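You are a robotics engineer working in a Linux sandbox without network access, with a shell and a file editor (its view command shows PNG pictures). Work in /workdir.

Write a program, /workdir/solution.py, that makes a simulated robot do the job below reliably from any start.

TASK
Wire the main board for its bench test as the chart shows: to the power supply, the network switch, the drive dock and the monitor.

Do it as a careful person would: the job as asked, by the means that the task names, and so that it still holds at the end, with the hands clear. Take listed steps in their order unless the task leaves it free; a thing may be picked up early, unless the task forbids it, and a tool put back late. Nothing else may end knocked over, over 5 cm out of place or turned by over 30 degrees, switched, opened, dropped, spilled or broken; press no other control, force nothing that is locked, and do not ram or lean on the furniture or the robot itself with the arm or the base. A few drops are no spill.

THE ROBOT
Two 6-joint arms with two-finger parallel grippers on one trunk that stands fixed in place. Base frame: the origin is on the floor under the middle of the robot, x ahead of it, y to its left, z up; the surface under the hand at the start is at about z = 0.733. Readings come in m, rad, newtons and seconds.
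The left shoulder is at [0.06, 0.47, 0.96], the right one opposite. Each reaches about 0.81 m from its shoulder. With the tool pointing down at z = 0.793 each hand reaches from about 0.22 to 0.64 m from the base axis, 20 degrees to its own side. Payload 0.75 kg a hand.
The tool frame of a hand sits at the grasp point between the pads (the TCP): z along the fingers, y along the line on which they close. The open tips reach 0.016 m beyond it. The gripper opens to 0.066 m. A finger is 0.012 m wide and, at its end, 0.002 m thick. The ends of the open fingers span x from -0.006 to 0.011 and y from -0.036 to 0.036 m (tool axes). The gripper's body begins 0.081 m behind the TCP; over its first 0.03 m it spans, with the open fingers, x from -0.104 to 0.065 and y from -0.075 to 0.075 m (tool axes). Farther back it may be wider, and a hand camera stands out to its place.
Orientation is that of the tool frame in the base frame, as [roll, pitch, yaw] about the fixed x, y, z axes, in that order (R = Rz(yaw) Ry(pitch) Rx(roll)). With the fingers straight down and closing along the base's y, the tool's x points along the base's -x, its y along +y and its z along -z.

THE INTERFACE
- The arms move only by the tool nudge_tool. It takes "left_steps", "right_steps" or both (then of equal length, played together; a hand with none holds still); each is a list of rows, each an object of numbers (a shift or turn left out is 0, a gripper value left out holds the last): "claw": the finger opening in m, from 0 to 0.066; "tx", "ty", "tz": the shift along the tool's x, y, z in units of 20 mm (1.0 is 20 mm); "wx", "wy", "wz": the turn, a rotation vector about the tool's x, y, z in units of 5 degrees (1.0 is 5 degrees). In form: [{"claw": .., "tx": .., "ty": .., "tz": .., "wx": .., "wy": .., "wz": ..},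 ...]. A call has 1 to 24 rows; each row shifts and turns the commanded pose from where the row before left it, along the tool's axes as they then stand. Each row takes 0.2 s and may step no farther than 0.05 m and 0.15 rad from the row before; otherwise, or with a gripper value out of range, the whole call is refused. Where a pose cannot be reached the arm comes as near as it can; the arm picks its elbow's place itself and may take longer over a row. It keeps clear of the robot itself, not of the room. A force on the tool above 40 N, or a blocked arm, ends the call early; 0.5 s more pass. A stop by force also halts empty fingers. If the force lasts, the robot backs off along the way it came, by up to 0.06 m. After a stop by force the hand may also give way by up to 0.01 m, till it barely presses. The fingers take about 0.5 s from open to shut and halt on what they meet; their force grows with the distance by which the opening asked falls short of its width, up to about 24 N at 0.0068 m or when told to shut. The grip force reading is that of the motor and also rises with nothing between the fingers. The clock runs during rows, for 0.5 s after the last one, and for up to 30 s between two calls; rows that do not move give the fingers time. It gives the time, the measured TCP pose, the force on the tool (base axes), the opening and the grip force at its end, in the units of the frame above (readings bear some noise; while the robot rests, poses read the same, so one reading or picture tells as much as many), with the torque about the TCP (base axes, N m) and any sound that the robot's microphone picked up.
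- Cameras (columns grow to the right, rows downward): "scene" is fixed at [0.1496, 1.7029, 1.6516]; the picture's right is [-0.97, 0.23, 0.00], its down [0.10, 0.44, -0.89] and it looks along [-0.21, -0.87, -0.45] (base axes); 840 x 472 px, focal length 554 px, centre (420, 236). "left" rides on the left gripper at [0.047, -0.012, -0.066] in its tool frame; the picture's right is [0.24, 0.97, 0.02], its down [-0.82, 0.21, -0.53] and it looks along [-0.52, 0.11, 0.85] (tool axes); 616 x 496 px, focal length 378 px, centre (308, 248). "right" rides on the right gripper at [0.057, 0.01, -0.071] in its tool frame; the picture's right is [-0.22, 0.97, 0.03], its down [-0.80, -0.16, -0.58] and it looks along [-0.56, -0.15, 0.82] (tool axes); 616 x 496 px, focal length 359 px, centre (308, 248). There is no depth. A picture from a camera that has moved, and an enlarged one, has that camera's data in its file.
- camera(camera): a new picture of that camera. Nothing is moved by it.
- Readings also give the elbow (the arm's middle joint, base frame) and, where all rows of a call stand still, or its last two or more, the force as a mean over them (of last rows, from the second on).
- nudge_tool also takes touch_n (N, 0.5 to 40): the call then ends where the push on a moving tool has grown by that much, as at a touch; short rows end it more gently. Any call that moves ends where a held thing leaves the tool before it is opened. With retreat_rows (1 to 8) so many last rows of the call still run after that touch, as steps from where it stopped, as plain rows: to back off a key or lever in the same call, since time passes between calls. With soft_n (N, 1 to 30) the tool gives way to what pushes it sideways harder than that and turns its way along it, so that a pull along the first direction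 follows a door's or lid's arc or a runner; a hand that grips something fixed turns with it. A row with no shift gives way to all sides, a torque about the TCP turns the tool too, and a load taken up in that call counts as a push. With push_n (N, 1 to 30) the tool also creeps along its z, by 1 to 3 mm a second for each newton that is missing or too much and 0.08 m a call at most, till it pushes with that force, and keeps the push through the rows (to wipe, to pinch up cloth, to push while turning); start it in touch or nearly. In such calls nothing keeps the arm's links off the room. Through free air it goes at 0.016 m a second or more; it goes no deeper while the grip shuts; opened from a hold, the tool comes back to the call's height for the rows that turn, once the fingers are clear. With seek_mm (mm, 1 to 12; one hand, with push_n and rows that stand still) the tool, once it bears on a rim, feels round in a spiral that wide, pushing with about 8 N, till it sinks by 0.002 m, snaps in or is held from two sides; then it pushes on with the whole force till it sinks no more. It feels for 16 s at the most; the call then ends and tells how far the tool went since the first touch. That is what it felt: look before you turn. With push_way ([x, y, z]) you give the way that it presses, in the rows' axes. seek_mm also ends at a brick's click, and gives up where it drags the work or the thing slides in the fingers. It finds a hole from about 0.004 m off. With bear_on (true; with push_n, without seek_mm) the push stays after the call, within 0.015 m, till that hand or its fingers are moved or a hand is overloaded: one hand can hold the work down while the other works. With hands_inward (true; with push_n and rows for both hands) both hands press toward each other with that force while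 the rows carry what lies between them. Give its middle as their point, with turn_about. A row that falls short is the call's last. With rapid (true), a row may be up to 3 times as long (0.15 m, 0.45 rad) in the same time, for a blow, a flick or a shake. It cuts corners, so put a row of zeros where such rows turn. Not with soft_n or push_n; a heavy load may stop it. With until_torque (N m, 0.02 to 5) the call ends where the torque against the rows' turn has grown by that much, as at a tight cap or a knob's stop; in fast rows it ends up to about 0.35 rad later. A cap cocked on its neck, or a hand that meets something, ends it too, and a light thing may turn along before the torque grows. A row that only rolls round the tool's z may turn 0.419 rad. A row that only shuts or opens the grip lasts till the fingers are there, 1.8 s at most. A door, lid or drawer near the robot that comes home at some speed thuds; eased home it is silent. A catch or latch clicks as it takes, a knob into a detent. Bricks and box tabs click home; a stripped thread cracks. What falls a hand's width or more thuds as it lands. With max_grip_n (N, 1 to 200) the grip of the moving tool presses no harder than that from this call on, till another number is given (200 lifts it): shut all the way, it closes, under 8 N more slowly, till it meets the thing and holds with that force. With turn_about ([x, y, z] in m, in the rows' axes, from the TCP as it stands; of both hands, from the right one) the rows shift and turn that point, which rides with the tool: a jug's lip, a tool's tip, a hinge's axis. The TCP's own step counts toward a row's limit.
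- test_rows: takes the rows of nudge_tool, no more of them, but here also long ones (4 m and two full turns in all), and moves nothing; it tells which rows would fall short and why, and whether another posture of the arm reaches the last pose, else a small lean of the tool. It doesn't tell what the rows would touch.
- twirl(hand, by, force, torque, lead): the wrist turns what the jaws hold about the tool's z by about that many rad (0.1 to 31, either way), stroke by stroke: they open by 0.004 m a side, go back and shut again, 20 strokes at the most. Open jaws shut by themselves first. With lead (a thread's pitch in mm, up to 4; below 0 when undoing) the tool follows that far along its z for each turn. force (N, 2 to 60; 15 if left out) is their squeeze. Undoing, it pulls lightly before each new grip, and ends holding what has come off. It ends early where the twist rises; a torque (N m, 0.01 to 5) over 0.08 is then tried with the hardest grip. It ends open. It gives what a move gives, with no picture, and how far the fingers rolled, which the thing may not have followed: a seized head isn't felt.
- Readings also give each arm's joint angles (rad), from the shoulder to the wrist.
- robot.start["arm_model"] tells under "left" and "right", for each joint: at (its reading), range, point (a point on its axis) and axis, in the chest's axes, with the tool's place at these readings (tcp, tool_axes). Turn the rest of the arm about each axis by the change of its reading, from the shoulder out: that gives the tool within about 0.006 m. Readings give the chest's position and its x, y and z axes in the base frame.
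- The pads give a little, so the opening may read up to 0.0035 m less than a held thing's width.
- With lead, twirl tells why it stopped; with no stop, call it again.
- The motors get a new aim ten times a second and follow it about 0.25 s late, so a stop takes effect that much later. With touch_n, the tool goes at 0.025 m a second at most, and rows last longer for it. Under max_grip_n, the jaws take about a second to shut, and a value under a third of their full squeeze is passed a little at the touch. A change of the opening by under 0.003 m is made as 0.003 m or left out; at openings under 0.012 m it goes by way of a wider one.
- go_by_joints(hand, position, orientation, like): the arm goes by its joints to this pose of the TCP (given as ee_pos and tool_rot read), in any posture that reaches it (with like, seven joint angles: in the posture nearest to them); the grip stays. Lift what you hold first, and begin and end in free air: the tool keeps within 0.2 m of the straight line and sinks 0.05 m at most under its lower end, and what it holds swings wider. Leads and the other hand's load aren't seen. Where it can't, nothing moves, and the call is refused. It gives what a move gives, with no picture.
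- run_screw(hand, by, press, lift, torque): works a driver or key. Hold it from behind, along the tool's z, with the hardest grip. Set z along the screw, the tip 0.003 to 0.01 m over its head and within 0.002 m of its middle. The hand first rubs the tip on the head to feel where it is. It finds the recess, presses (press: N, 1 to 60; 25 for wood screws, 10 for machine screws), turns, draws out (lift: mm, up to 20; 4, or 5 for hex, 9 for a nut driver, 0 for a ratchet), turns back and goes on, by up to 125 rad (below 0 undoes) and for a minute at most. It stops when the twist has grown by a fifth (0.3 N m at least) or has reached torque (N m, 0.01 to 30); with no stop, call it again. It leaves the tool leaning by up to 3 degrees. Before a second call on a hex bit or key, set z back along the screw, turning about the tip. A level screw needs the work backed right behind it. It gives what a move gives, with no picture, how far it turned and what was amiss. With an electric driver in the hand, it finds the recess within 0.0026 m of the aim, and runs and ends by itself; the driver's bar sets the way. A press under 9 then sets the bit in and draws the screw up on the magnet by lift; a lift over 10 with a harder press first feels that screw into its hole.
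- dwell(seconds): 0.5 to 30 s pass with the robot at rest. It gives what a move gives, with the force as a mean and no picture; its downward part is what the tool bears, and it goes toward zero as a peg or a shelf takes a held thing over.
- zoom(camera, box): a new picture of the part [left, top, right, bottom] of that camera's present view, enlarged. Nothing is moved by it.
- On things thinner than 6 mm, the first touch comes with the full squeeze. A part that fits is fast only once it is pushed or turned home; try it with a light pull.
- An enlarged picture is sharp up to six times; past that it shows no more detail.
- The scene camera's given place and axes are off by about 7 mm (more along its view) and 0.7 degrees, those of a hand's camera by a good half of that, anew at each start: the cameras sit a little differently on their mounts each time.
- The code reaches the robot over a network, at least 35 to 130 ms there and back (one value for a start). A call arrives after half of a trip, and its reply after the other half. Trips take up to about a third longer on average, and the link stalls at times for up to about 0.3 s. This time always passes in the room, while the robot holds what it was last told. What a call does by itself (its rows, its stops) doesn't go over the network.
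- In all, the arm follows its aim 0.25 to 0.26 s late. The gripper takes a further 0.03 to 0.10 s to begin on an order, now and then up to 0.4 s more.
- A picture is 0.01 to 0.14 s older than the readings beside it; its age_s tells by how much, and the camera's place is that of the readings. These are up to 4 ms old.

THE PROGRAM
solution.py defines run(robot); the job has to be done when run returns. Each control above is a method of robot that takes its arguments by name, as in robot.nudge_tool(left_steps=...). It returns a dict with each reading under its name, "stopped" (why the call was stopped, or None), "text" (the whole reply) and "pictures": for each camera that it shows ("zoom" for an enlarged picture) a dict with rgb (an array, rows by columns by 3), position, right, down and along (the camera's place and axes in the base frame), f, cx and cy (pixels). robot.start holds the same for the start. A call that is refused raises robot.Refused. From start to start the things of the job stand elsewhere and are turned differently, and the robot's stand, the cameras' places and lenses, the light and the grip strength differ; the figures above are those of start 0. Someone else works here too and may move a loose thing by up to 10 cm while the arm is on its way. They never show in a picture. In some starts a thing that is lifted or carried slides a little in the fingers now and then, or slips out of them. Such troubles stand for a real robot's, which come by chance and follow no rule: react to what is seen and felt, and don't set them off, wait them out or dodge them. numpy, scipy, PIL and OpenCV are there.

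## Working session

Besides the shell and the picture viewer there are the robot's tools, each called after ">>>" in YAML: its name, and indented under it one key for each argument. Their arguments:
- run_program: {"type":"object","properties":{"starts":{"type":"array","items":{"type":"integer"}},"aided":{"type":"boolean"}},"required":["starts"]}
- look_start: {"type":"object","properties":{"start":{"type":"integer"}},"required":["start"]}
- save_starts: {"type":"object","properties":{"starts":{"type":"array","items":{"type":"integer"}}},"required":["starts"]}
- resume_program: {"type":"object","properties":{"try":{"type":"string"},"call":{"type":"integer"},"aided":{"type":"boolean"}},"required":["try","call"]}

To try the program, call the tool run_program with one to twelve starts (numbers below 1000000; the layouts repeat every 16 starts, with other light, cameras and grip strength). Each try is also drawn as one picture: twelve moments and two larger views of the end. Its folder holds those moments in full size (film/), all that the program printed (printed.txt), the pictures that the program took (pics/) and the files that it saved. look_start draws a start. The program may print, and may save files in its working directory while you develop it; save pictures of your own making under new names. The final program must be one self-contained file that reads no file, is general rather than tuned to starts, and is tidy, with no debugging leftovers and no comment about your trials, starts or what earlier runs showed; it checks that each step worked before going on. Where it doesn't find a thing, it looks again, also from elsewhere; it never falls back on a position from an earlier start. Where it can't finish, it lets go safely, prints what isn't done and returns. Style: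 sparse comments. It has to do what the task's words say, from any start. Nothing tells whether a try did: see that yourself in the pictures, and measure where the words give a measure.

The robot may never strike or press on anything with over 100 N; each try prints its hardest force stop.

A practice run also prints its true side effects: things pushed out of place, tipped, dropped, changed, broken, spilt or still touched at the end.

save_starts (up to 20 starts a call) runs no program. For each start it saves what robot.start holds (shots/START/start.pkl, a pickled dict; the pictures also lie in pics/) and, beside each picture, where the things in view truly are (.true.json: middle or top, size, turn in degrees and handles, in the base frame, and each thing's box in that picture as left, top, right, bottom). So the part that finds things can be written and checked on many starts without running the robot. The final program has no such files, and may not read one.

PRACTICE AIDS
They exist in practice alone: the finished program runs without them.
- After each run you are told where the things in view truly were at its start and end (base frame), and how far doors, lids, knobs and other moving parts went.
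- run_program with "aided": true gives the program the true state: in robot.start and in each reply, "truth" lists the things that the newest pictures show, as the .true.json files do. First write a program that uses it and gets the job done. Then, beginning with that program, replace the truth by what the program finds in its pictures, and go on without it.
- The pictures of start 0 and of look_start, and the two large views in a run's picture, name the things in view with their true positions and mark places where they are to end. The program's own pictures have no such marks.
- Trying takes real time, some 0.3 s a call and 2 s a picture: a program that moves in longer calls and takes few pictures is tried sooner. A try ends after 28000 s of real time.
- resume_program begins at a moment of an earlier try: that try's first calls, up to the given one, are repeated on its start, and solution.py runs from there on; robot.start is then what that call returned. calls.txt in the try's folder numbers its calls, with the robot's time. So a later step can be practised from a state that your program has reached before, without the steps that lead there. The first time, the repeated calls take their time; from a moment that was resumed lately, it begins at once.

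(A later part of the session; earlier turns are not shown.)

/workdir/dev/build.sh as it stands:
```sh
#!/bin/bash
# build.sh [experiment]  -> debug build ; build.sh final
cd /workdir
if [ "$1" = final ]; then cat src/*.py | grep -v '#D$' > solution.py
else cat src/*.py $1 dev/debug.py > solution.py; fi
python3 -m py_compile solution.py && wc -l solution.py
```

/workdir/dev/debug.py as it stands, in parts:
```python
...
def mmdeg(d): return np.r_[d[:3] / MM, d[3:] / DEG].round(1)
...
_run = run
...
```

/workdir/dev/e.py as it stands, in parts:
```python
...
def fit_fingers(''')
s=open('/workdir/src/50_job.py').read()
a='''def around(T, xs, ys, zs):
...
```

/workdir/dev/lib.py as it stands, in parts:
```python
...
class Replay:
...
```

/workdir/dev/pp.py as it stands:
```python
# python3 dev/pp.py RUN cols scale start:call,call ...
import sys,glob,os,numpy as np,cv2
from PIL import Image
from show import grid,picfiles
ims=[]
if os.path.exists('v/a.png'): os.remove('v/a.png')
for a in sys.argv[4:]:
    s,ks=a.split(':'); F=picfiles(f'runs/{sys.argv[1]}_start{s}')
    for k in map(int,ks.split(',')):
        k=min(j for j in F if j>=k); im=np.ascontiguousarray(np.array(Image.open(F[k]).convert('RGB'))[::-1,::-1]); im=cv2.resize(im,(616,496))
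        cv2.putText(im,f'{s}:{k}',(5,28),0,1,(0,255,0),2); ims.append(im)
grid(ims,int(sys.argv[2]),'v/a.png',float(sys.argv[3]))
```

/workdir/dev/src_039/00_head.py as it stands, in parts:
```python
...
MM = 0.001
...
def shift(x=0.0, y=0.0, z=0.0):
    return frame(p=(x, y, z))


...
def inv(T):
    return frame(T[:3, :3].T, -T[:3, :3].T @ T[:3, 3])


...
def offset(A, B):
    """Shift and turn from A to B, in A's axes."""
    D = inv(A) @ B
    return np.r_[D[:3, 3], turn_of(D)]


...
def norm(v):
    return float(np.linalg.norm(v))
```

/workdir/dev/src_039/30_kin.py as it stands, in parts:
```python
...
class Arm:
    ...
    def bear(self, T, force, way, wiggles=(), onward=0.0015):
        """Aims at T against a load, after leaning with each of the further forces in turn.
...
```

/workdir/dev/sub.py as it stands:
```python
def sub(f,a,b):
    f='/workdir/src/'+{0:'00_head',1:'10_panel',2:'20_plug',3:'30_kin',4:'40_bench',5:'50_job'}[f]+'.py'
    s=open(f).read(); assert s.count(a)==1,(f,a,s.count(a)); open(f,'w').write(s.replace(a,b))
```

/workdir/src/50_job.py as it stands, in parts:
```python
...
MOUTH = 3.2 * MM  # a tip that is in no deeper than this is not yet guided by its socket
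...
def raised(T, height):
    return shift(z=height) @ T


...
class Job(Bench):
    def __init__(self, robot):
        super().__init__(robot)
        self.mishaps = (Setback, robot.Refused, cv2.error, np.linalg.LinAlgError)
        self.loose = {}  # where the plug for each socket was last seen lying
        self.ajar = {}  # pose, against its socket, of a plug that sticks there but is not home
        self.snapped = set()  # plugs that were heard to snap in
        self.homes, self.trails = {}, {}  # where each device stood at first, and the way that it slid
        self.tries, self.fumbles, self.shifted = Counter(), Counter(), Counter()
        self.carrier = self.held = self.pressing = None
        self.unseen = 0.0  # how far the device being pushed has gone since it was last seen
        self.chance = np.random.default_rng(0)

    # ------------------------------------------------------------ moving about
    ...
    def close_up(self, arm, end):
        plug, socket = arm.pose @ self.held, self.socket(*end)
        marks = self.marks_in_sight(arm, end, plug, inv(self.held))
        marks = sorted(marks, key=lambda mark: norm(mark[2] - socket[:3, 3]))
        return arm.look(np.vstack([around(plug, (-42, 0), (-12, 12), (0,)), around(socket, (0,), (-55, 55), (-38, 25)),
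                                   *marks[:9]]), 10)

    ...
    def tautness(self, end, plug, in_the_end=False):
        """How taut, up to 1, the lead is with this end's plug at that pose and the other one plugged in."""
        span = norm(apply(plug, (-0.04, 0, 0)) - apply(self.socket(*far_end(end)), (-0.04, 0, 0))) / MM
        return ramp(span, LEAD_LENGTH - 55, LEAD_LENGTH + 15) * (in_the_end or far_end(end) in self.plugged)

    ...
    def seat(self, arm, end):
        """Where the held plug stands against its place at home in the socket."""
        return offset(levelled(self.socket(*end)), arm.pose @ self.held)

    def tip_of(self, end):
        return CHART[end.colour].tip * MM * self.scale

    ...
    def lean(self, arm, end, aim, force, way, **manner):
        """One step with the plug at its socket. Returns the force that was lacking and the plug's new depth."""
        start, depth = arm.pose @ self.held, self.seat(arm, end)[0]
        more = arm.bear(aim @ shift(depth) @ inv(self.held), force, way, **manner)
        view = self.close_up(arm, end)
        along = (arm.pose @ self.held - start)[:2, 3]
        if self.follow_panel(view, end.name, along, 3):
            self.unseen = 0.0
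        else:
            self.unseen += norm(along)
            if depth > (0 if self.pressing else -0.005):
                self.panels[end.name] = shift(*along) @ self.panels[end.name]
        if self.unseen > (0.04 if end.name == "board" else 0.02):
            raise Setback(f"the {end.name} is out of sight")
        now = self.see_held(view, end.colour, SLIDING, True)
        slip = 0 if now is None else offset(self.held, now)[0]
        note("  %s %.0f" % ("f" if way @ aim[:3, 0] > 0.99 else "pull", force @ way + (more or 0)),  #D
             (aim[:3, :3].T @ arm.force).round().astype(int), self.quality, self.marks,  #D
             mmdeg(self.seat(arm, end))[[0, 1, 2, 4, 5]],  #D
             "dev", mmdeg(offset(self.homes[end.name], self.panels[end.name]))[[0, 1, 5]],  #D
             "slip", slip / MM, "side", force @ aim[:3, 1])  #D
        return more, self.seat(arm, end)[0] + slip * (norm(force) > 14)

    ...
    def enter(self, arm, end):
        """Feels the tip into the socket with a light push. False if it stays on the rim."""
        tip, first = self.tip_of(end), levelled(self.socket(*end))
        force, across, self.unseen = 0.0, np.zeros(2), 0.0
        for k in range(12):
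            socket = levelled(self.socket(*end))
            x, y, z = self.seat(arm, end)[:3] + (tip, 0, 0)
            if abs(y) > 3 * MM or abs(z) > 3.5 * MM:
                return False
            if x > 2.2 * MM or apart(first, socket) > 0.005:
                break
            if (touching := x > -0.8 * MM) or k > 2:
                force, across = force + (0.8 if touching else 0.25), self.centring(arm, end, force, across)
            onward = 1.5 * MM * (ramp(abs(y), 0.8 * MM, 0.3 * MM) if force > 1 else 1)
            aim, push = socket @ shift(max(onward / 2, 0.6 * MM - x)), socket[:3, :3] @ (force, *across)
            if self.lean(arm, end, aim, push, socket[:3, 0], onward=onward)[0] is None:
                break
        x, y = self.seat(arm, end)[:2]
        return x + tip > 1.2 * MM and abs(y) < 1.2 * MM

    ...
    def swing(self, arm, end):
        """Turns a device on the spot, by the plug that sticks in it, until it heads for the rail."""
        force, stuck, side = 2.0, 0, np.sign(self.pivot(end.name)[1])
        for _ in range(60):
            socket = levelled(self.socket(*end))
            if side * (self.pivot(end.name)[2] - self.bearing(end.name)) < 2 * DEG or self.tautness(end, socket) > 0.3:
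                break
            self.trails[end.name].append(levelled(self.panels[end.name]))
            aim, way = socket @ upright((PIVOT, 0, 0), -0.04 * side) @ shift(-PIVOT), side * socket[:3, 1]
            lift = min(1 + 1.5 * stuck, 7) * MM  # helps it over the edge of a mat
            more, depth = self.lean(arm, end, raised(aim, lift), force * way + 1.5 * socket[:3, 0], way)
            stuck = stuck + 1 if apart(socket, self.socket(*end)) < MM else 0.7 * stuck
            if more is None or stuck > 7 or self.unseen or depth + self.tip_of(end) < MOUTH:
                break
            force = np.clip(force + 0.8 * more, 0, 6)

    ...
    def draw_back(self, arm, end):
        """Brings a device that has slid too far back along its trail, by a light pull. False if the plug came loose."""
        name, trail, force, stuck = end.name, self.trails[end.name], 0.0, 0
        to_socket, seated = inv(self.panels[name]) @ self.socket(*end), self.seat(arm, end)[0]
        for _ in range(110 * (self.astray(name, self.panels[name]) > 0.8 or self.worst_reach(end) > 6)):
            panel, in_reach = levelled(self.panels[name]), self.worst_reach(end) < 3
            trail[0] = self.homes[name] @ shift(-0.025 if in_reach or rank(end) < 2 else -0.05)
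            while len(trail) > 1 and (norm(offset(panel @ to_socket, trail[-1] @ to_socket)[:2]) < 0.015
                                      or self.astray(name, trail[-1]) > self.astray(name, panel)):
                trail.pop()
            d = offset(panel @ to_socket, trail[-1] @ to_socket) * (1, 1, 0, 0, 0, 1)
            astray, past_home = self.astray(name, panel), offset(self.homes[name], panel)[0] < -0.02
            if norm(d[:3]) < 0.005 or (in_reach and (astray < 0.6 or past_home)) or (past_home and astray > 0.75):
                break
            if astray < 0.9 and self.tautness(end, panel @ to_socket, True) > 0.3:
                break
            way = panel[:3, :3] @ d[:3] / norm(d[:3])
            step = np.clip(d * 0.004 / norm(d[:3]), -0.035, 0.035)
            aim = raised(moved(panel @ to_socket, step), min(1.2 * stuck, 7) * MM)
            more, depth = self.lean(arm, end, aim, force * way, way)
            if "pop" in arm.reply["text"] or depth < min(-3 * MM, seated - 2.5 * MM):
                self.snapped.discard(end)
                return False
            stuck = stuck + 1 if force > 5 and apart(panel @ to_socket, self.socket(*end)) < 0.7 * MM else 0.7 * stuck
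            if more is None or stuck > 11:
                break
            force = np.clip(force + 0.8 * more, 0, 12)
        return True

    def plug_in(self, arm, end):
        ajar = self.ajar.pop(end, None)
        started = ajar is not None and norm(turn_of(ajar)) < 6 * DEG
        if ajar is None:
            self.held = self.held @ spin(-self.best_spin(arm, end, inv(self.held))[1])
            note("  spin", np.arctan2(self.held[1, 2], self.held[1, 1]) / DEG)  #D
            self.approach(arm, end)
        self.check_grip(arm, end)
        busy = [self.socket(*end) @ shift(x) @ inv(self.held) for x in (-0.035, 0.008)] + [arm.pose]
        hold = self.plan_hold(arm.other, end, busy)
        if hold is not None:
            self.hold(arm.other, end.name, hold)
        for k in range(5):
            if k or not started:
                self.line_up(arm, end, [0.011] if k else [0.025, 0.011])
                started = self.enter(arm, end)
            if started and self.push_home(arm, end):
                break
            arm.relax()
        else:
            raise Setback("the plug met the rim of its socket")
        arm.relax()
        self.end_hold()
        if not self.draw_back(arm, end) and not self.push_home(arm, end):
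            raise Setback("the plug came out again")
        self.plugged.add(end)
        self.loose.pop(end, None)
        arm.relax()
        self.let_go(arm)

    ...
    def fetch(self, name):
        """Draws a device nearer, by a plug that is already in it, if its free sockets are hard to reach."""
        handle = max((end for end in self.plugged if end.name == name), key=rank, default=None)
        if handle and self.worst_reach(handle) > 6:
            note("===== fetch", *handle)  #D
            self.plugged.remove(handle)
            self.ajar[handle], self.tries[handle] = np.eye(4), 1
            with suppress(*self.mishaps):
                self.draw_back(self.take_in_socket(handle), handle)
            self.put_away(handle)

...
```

```bash
cd /workdir && python3 dev/pp.py 041 4 0.5 116:300,360,388,392 20:290,340,354,357 36:330,440,465,520
```

```text
(no output)
```

View /workdir/v/a.png

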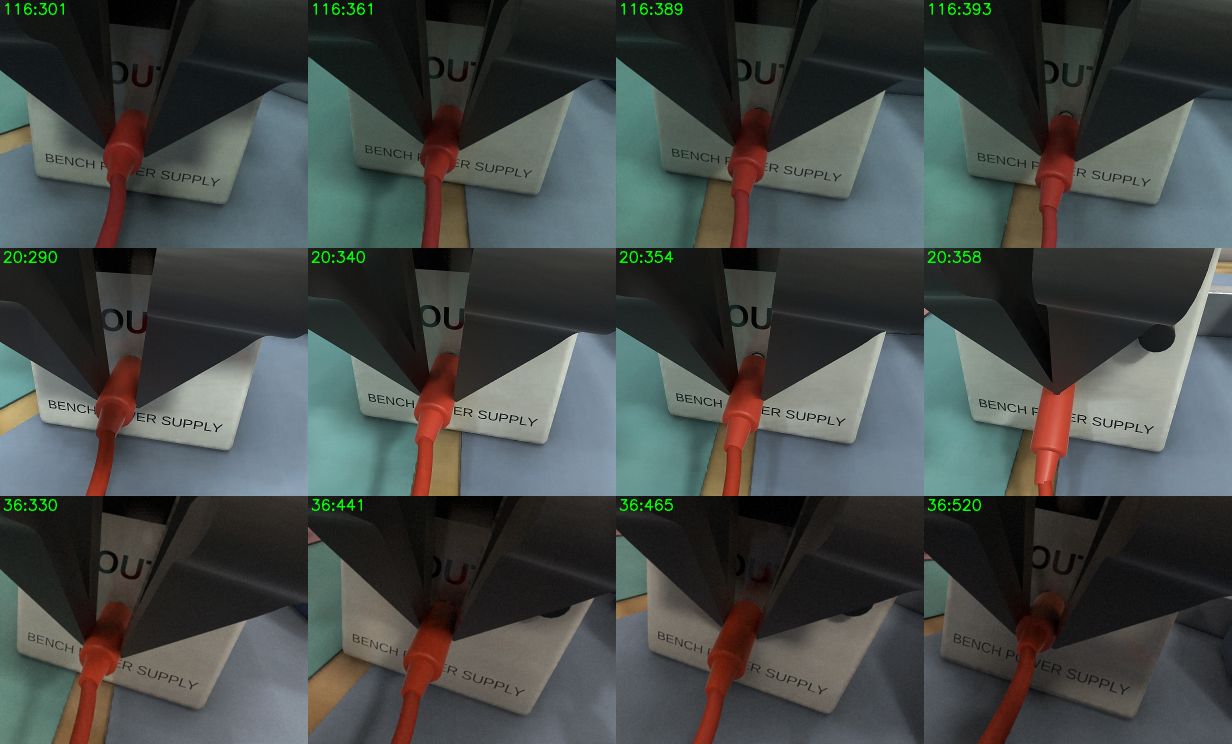

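```bash
cd /workdir && cat dev/r.sh; ls dev; grep -l "class Replay" dev/*.py | head -1 | xargs cat; sed -n '/^def fit_plug/,/^def best_of/p' src/20_plug.py
```

```text
#!/bin/bash
tr -s ' ' < /workdir/runs/$1/notes.txt | sed 's/\[ /[/g; s/ \]/]/g' | awk -v a=$2 -v b=$3 '$1>=a&&$1<=b' | cut -c1-${4:-110}
base.py
build.sh
cal.pkl
calls.py
clr.py
cov.py
debug.py
e.py
e1.py
e2.py
e3.py
e4.py
e5.py
e6.py
e7.py
e8.py
e9.py
ent.py
evheld.py
evlying.py
f.py
final_035.py
final_039.py
fp.py
gauge.pkl
held.pkl
lay.pkl
lib.py
lying.pkl
mk1.py
mk2.py
mk3.py
mk4.py
mk5.py
mkheld.py
mklying.py
mkstate.py
mos.py
mv.py
n.sh
path.py
pics.py
plan.py
plugfits.pkl
pp.py
prof.py
pu.py
q.py
r.sh
s.py
show.py
src_029
src_031
src_034
src_039
st.py
state.py
sub.py
sum.sh
sup.py
surv.pkl
surv2.pkl
t.py
t2.py
tp.py
tpl0.pkl
tr.py
truecam.pkl
x1.py
x2.py
x3.py
x4.py
x5.py
import glob,pickle,sys,time
for f in sorted(glob.glob('/workdir/src/*.py')): exec(compile(open(f).read(),f,'exec'))
from show import grid,picfiles
np.set_printoptions(precision=3, suppress=True, linewidth=200)
NAMES={'bench power supply':'supply','network switch':'switch','drive dock':'dock','test monitor':'monitor','main board test rig':'board'}
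def truth_of(L):
    D={};PL={}
    for e in L:
        T=e[4]
        if isinstance(T,dict): T=T['things']
        for t in T or []:
            if t['name'] in NAMES: D[NAMES[t['name']]]=t
            if t['name'].endswith('plug'): PL[tuple(t['centre'])]=t
    return D,list(PL.values())
def plot(series,out='v/a.png',W=1400,H=130):
    ims=[]
    for name,curves in series:
        im=np.full((H,W,3),255,np.uint8); curves=[np.asarray(c,float) for c in curves]
        lo=min(c.min() for c in curves); hi=max(c.max() for c in curves)+1e-9
        Y=lambda v:(H-8-(v-lo)/(hi-lo)*(H-16))
        if lo<0<hi: cv2.line(im,(0,int(Y(0))),(W,int(Y(0))),(200,200,200))
        for c,col in zip(curves,[(200,0,0),(0,0,220),(0,150,0),(200,120,0)]):
            pts=np.c_[np.linspace(2,W-2,len(c)),Y(c)].astype(np.int32); cv2.polylines(im,[pts],False,col,1,cv2.LINE_AA)
            for p in pts: cv2.circle(im,tuple(p),2,col,-1)
        cv2.putText(im,f'{name} {lo:.2f}..{hi:.2f}',(5,14),0,.45,(0,0,0)); im[-1]=0
        ims.append(im)
    grid(ims,1,out)
def read_pose(r,h): return frame(Rotation.from_euler('xyz',r[h+'_tool_rot']).as_matrix(),r[h+'_ee_pos'])
from PIL import Image
import os
if 'run' not in globals(): run=None
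exec(open('/workdir/dev/debug.py').read())
class Replay:
    offline=True
    class Refused(Exception): pass
    class End(BaseException): pass
    def __init__(s,d,stop=None):
        s.d=d; s.start,s.calls,s.trace=pickle.load(open(d+'/log.pkl','rb')); s.files=picfiles(d); s.k=0; s.stop=stop or len(s.calls)
    def reply(s,k):
        name,kw,r=s.calls[k]; r=dict(r)
        if 'refused' in r: raise s.Refused(r['refused'])
        r['pictures']={c:dict(p,rgb=np.array(Image.open(s.files[k+1]).convert('RGB'))) for c,p in r.get('pictures',{}).items()}
        return r
    def __getattr__(s,name):
        def call(**kw):
            if s.k>=s.stop or s.calls[s.k][0]!=name: raise s.End(s.k)
            s.k+=1; return s.reply(s.k-1)
        return call
    def truth(s,k):
        for j in range(k-1,-1,-1):
            t=s.calls[j][2].get('truth')
            if t: return t['things'] if isinstance(t,dict) else t
LAY=pickle.load(open('/workdir/dev/lay.pkl','rb'))
def surveyed(d):
    R=Replay(d); B=Bench(R); B.survey(); return R,B
def view_at(R,B,k):
    name,kw,_=R.calls[k-1]; arm=B.arms[kw['camera']=='right']
    return arm.picture(R.reply(k-1),'zoom' if name=='zoom' else kw['camera'])
def flip(im): return np.ascontiguousarray(np.clip(im,0,255).astype(np.uint8)[::-1,::-1])
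def joint_log(R,hand):
    """call number, commanded q, actual q, force, number of rows"""
    arm=Arm(R,hand); cmd=None; out=[]
    for k,(n,kw,r) in enumerate(R.calls):
        if 'refused' in r: continue
        if n=='go_by_joints' and kw['hand']==hand: cmd=frame(Rotation.from_euler('xyz',kw['orientation']).as_matrix(),kw['position'])
        elif n=='nudge_tool' and hand+'_steps' in kw and cmd is not None:
            for row in kw[hand+'_steps']: cmd=moved(cmd,np.array([row.get(a,0) for a in('tx','ty','tz','wx','wy','wz')])*np.repeat([.02,5*DEG],3))
        else: continue
        if r.get('stopped'): cmd=None; continue
        arm.take(r); out.append((k+1,arm.kin.joints(cmd),arm.q,arm.force,len(kw.get(hand+'_steps',[])),np.array(r[hand+'_wrist_torque'])))
    return arm,out
def job_of(d):
    R=Replay('/workdir/runs/'+d); f=f'/tmp/J{d.replace("start","")}.pkl'; J=Job(R)
    if not os.path.exists(f):
        J.survey(); J.find_mat(); pickle.dump(([a.errors for a in J.arms],J.table,J.scale,J.panels,J.mat,J.mat_half),open(f,'wb'))
    (J.arms[0].errors,J.arms[1].errors),J.table,J.scale,J.panels,J.mat,J.mat_half=pickle.load(open(f,'rb'))
    return R,J
def width_at(R,a,k): return [c[2][a.hand+'_gripper_width'] for c in R.calls[:k] if a.hand+'_gripper_width' in c[2]][-1]
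def true_panel(R,J,name,k):
    for j in range(k-1,-1,-1):
        for t in R.calls[j][2].get('truth') or []:
            if NAMES.get(t['name'])==name:
                return J.standing(upright(t['centre'],(t['yaw']+90)*DEG)@shift(-0.065*J.scale+0.0045*(name=='supply')))
def seen_at(R,J,k):
    a=J.arms[R.calls[k-1][1]['camera']=='right']; a.width=width_at(R,a,k); return view_at(R,J,k)
def fit_plug(view, colour, guess, slack, scale=None, reach=3, rear_only=False, gripped=False, mask=0, stricter=0.0):
    """Pose of a plug in the camera (nominal scale) and the share of its outline that was found.

    With the true scale given, what the fingers hide is left out. Reflections spoil the outline, too: that
    of the front near a socket, and that of a round plug between the fingers.
    """
    T = guess
    sharp = blur(view.rgb, 0.7)
    for stage, span in enumerate((reach, reach, reach * 0.7, 1.5, 1.5, 1.0, 0.7, 0.7)):
        if T[2, 3] < 0.03:
            return guess, 0.0
        if stage in (0, 3):
            field = np.maximum(plug_field(view, colour, T, stricter), mask if colour == "white" else 0)
        per_mm = view.f * MM / T[2, 3]
        points, normals = plug_outline(view, colour, T)
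        x = points[:, 0] / MM
        spoilt = rear_only & (x > -11) | (gripped and colour == "red") & (abs(x + 17) < 8)
        enough = 0.7 * np.sum(~spoilt)
        if scale:
            spoilt |= behind_fingers(view.arm.mount, view.opening, apply(T, points) * scale)
        points, normals = points[~spoilt], normals[~spoilt]
        error, found = find_edges(view, field, view.project(T, points), normals, max(2.5, span * per_mm),
                                  sharp if stage > 3 else None)
        J = np.einsum("nk,nkj->nj", normals, view.jacobian(T, points))
        T = robust_step(J[found], error[found], max(0.6, 0.2 * span * per_mm), T, guess, slack)
    return T, np.sum(found & (abs(error) < max(1.0, 0.3 * per_mm))) / max(len(points), enough)


def best_of(fits):
```

```bash
cd /workdir/dev && cat > creep.py <<'E'
from lib import *
from lib import _run
import lib
d,stop=sys.argv[1],int(sys.argv[2]); every=int(sys.argv[3]) if len(sys.argv)>3 else 4
R=Replay('/workdir/runs/'+d,stop)
_see=Job.see_held; S={'n':0}
def see(self,view,colour,slack,rear_only=False):
    out=_see(self,view,colour,slack,rear_only); q=self.quality
    if sys._getframe(1).f_code.co_name=='lean' and colour=='red':
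        L=sys._getframe(1).f_locals; base=self.held
        if S.get('base') is not base: S.update(base=base,now=base)
        self.held=S['now']; now=_see(self,view,colour,(1,0.7,1,0.1,3,0.5),True); self.held=base
        if now is not None: S['now']=now
        S['n']+=1
        if S['n']%every==0: print(R.k,'F%.0f'%norm(L['force']),'q %.2f %.2f'%(q,self.quality),'in hand',mmdeg(offset(base@shift(-.017),S['now']@shift(-.017)))[[0,2,4]],'seat',mmdeg(self.seat(view.arm,L['end']))[[0,2,4]],'w %.1f'%(view.arm.width/MM),'Fz %.0f'%view.arm.force[2])
        self.quality=q
    return out
Job.see_held=see
try: _run(R)
except Replay.End: pass
E
(python3 creep.py 041_start20 358 > /tmp/c20.txt 2>&1 &  python3 creep.py 041_start116 394 > /tmp/c116.txt 2>&1; wait); cat /tmp/c20.txt; echo; cat /tmp/c116.txt; grep -n "FINGERTIP =" -B3 -A25 ../src/*.py | cut -d- -f3- | head -50
```

```text
275 F2 q 0.93 0.92 in hand [-0.1 -0.2  2.2] seat [-7.   0.8  0. ] w 11.1 Fz 4
283 F6 q 0.93 0.92 in hand [-0.1 -0.5  2.4] seat [-6.1  0.5 -0. ] w 11.1 Fz 2
291 F2 q 0.93 1.00 in hand [-0.5  0.1  6.6] seat [-4.8  3.   0. ] w 11.1 Fz -5
299 F3 q 0.89 1.00 in hand [-0.8 -0.4  8.1] seat [-4.9  2.9 -0.5] w 11.1 Fz -3
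307 F3 q 0.86 0.96 in hand [-0.2 -1.6  7.9] seat [-5.   2.6 -0.3] w 11.1 Fz -5
315 F2 q 0.86 0.92 in hand [-0.5 -1.7  8.9] seat [-5.1  2.9 -0.2] w 11.1 Fz -2
323 F3 q 0.86 0.68 in hand [-9.9  4.4 12.1] seat [-5.3  1.6 -0.1] w 11.1 Fz -3
331 F3 q 0.86 0.33 in hand [-9.9  4.4 12.1] seat [-5.4  1.8 -0. ] w 11.1 Fz -4
339 F3 q 0.89 0.33 in hand [-9.9  4.4 12.1] seat [-5.7  2.2 -0.2] w 11.1 Fz -2
347 F3 q 0.89 0.10 in hand [-14.9   4.7   9. ] seat [-5.2  2.5 -0.3] w 11.1 Fz -5
355 F5 q 0.76 0.23 in hand [-14.9   4.7   9. ] seat [-4.5  0.4 -0. ] w 11.1 Fz 2
363 F5 q 0.69 0.20 in hand [-14.9   4.7   9. ] seat [-4.2  0.7 -0.3] w 11.1 Fz 2
371 F6 q 0.62 0.17 in hand [-14.9   4.7   9. ] seat [-3.7  2.   0. ] w 11.1 Fz 1
379 F5 q 0.48 0.10 in hand [-14.9   4.7   9. ] seat [-3.2  1.  -0.1] w 11.1 Fz 1
387 F5 q 0.28 0.07 in hand [-14.9   4.7   9. ] seat [-2.8  1.6 -0. ] w 10.8 Fz 1
}
RELIEF = (10, 4.12, 3.0)
OPEN = 0.066
../src/20_plug.py:14:FINGERTIP = np.array([2.8, 0, 15]) * MM
FINGER_END = np.array([(-10.5, 2.3, -10), (-2.2, 0, 15), (7.8, 0, 15), (7.8, 1.5, 15), (11.8, 10.4, -5)]) * MM


def middle_of(plug):
    return apply(plug, (-15 * MM, 0, 0))


def ring(x, radius, n=36):
    a = np.linspace(0, 2 * np.pi, n, endpoint=False)
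    return np.c_[np.full(n, x), radius * np.cos(a), radius * np.sin(a)]


@functools.cache
def plug_parts(colour):
    """Convex point clouds of a plug's body, its strain relief and its metal tip."""
    length, width, height = CHART[colour].body
    arc = np.linspace(0, np.pi / 2, 5)
    if colour == "red":
        body = np.vstack([ring(x + sign * 0.9 * (np.sin(a) - 1), width / 2 + 0.9 * (np.cos(a) - 1))
                          for x, sign in ((0, 1), (-length, -1)) for a in arc])
    else:
        corner = np.array([(np.sin(a), np.cos(a) * np.cos(b), np.cos(a) * np.sin(b)) for a in arc for b in arc])
        corner = 2 * (corner - 1) + np.array([length, width, height]) / 2
        body = np.vstack([corner * (x, y, z) for x in (1, -1) for y in (1, -1) for z in (1, -1)])
        body[:, 0] -= length / 2
```

```bash
cd /workdir/dev && grep -c "self.rise" ../src/50_job.py; python3 - <<'E'
from sub import sub
if 'self.rise' not in open('/workdir/src/50_job.py').read():
    sub(5,"lift = min(1 + 1.5 * stuck, 7) * MM  # helps it over the edge of a mat","lift = np.clip(1.5 * (stuck - 1), 0, 6) * MM  # helps it over the edge of a mat")
    sub(5,'''since it was last seen
''','''since it was last seen
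        self.rise = 0.0  # how far a pushing hand tends upward, which would work the plug out of the fingers
''')
    sub(5,'''        more = arm.bear(aim @ shift(depth) @ inv(self.held), force, way, **manner)
        view = self.close_up(arm, end)
''','''        more = arm.bear(raised(aim, -self.rise) @ shift(depth) @ inv(self.held), force, way, **manner)
        view = self.close_up(arm, end)
        too_high = (arm.pose @ self.held - aim)[2, 3] * (depth + self.tip_of(end) > MOUTH)
        self.rise = np.clip(0.9 * self.rise + 0.4 * too_high, 0, 2.5 * MM)
''')
    sub(5,"force, across, self.unseen = 0.0, np.zeros(2), 0.0","force, across = 0.0, np.zeros(2)")
    sub(5,'''        for k in range(5):
            if k or not started:
''','''        for k in range(5):
            self.unseen = self.rise = 0.0
            if k or not started:
''')
    sub(5,'''            self.ajar[handle], self.tries[handle] = np.eye(4), 1
''','''            self.ajar[handle], self.tries[handle], self.unseen = np.eye(4), 1, 0.0
''')
    sub(5,'''            if astray < 0.9 and self.tautness(end, panel @ to_socket, True) > 0.3:
''','''            taut, then = (self.tautness(end, T @ to_socket, True) for T in (panel, trail[-1]))
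            if astray < 0.9 and then > taut > 0.3 and len(trail) < 3:
''')
E
sed -n '/def draw_back/,/def plug_in/p' ../src/50_job.py
```

```text
0
    def draw_back(self, arm, end):
        """Brings a device that has slid too far back along its trail, by a light pull. False if the plug came loose."""
        name, trail, force, stuck = end.name, self.trails[end.name], 0.0, 0
        to_socket, seated = inv(self.panels[name]) @ self.socket(*end), self.seat(arm, end)[0]
        for _ in range(110 * (self.astray(name, self.panels[name]) > 0.8 or self.worst_reach(end) > 6)):
            panel, in_reach = levelled(self.panels[name]), self.worst_reach(end) < 3
            trail[0] = self.homes[name] @ shift(-0.025 if in_reach or rank(end) < 2 else -0.05)
            while len(trail) > 1 and (norm(offset(panel @ to_socket, trail[-1] @ to_socket)[:2]) < 0.015
                                      or self.astray(name, trail[-1]) > self.astray(name, panel)):
                trail.pop()
            d = offset(panel @ to_socket, trail[-1] @ to_socket) * (1, 1, 0, 0, 0, 1)
            astray, past_home = self.astray(name, panel), offset(self.homes[name], panel)[0] < -0.02
            if norm(d[:3]) < 0.005 or (in_reach and (astray < 0.6 or past_home)) or (past_home and astray > 0.75):
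                break
            taut, then = (self.tautness(end, T @ to_socket, True) for T in (panel, trail[-1]))
            if astray < 0.9 and then > taut > 0.3 and len(trail) < 3:
                break
            way = panel[:3, :3] @ d[:3] / norm(d[:3])
            step = np.clip(d * 0.004 / norm(d[:3]), -0.035, 0.035)
            aim = raised(moved(panel @ to_socket, step), min(1.2 * stuck, 7) * MM)
            more, depth = self.lean(arm, end, aim, force * way, way)
            if "pop" in arm.reply["text"] or depth < min(-3 * MM, seated - 2.5 * MM):
                self.snapped.discard(end)
                return False
            stuck = stuck + 1 if force > 5 and apart(panel @ to_socket, self.socket(*end)) < 0.7 * MM else 0.7 * stuck
            if more is None or stuck > 11:
                break
            force = np.clip(force + 0.8 * more, 0, 12)
        return True

    def plug_in(self, arm, end):
```

```bash
cd /workdir/dev && python3 - <<'E'
from sub import sub
sub(5,'''            taut, then = (self.tautness(end, T @ to_socket, True) for T in (panel, trail[-1]))
            if astray < 0.9 and then > taut > 0.3 and len(trail) < 3:
''','''            taut, taut_at_home = (self.tautness(end, T @ to_socket, True) for T in (panel, self.homes[name]))
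            if astray < 0.9 and taut_at_home >= taut > 0.3:
''')
E
cd /workdir && dev/build.sh
```

```text
2223 solution.py
```

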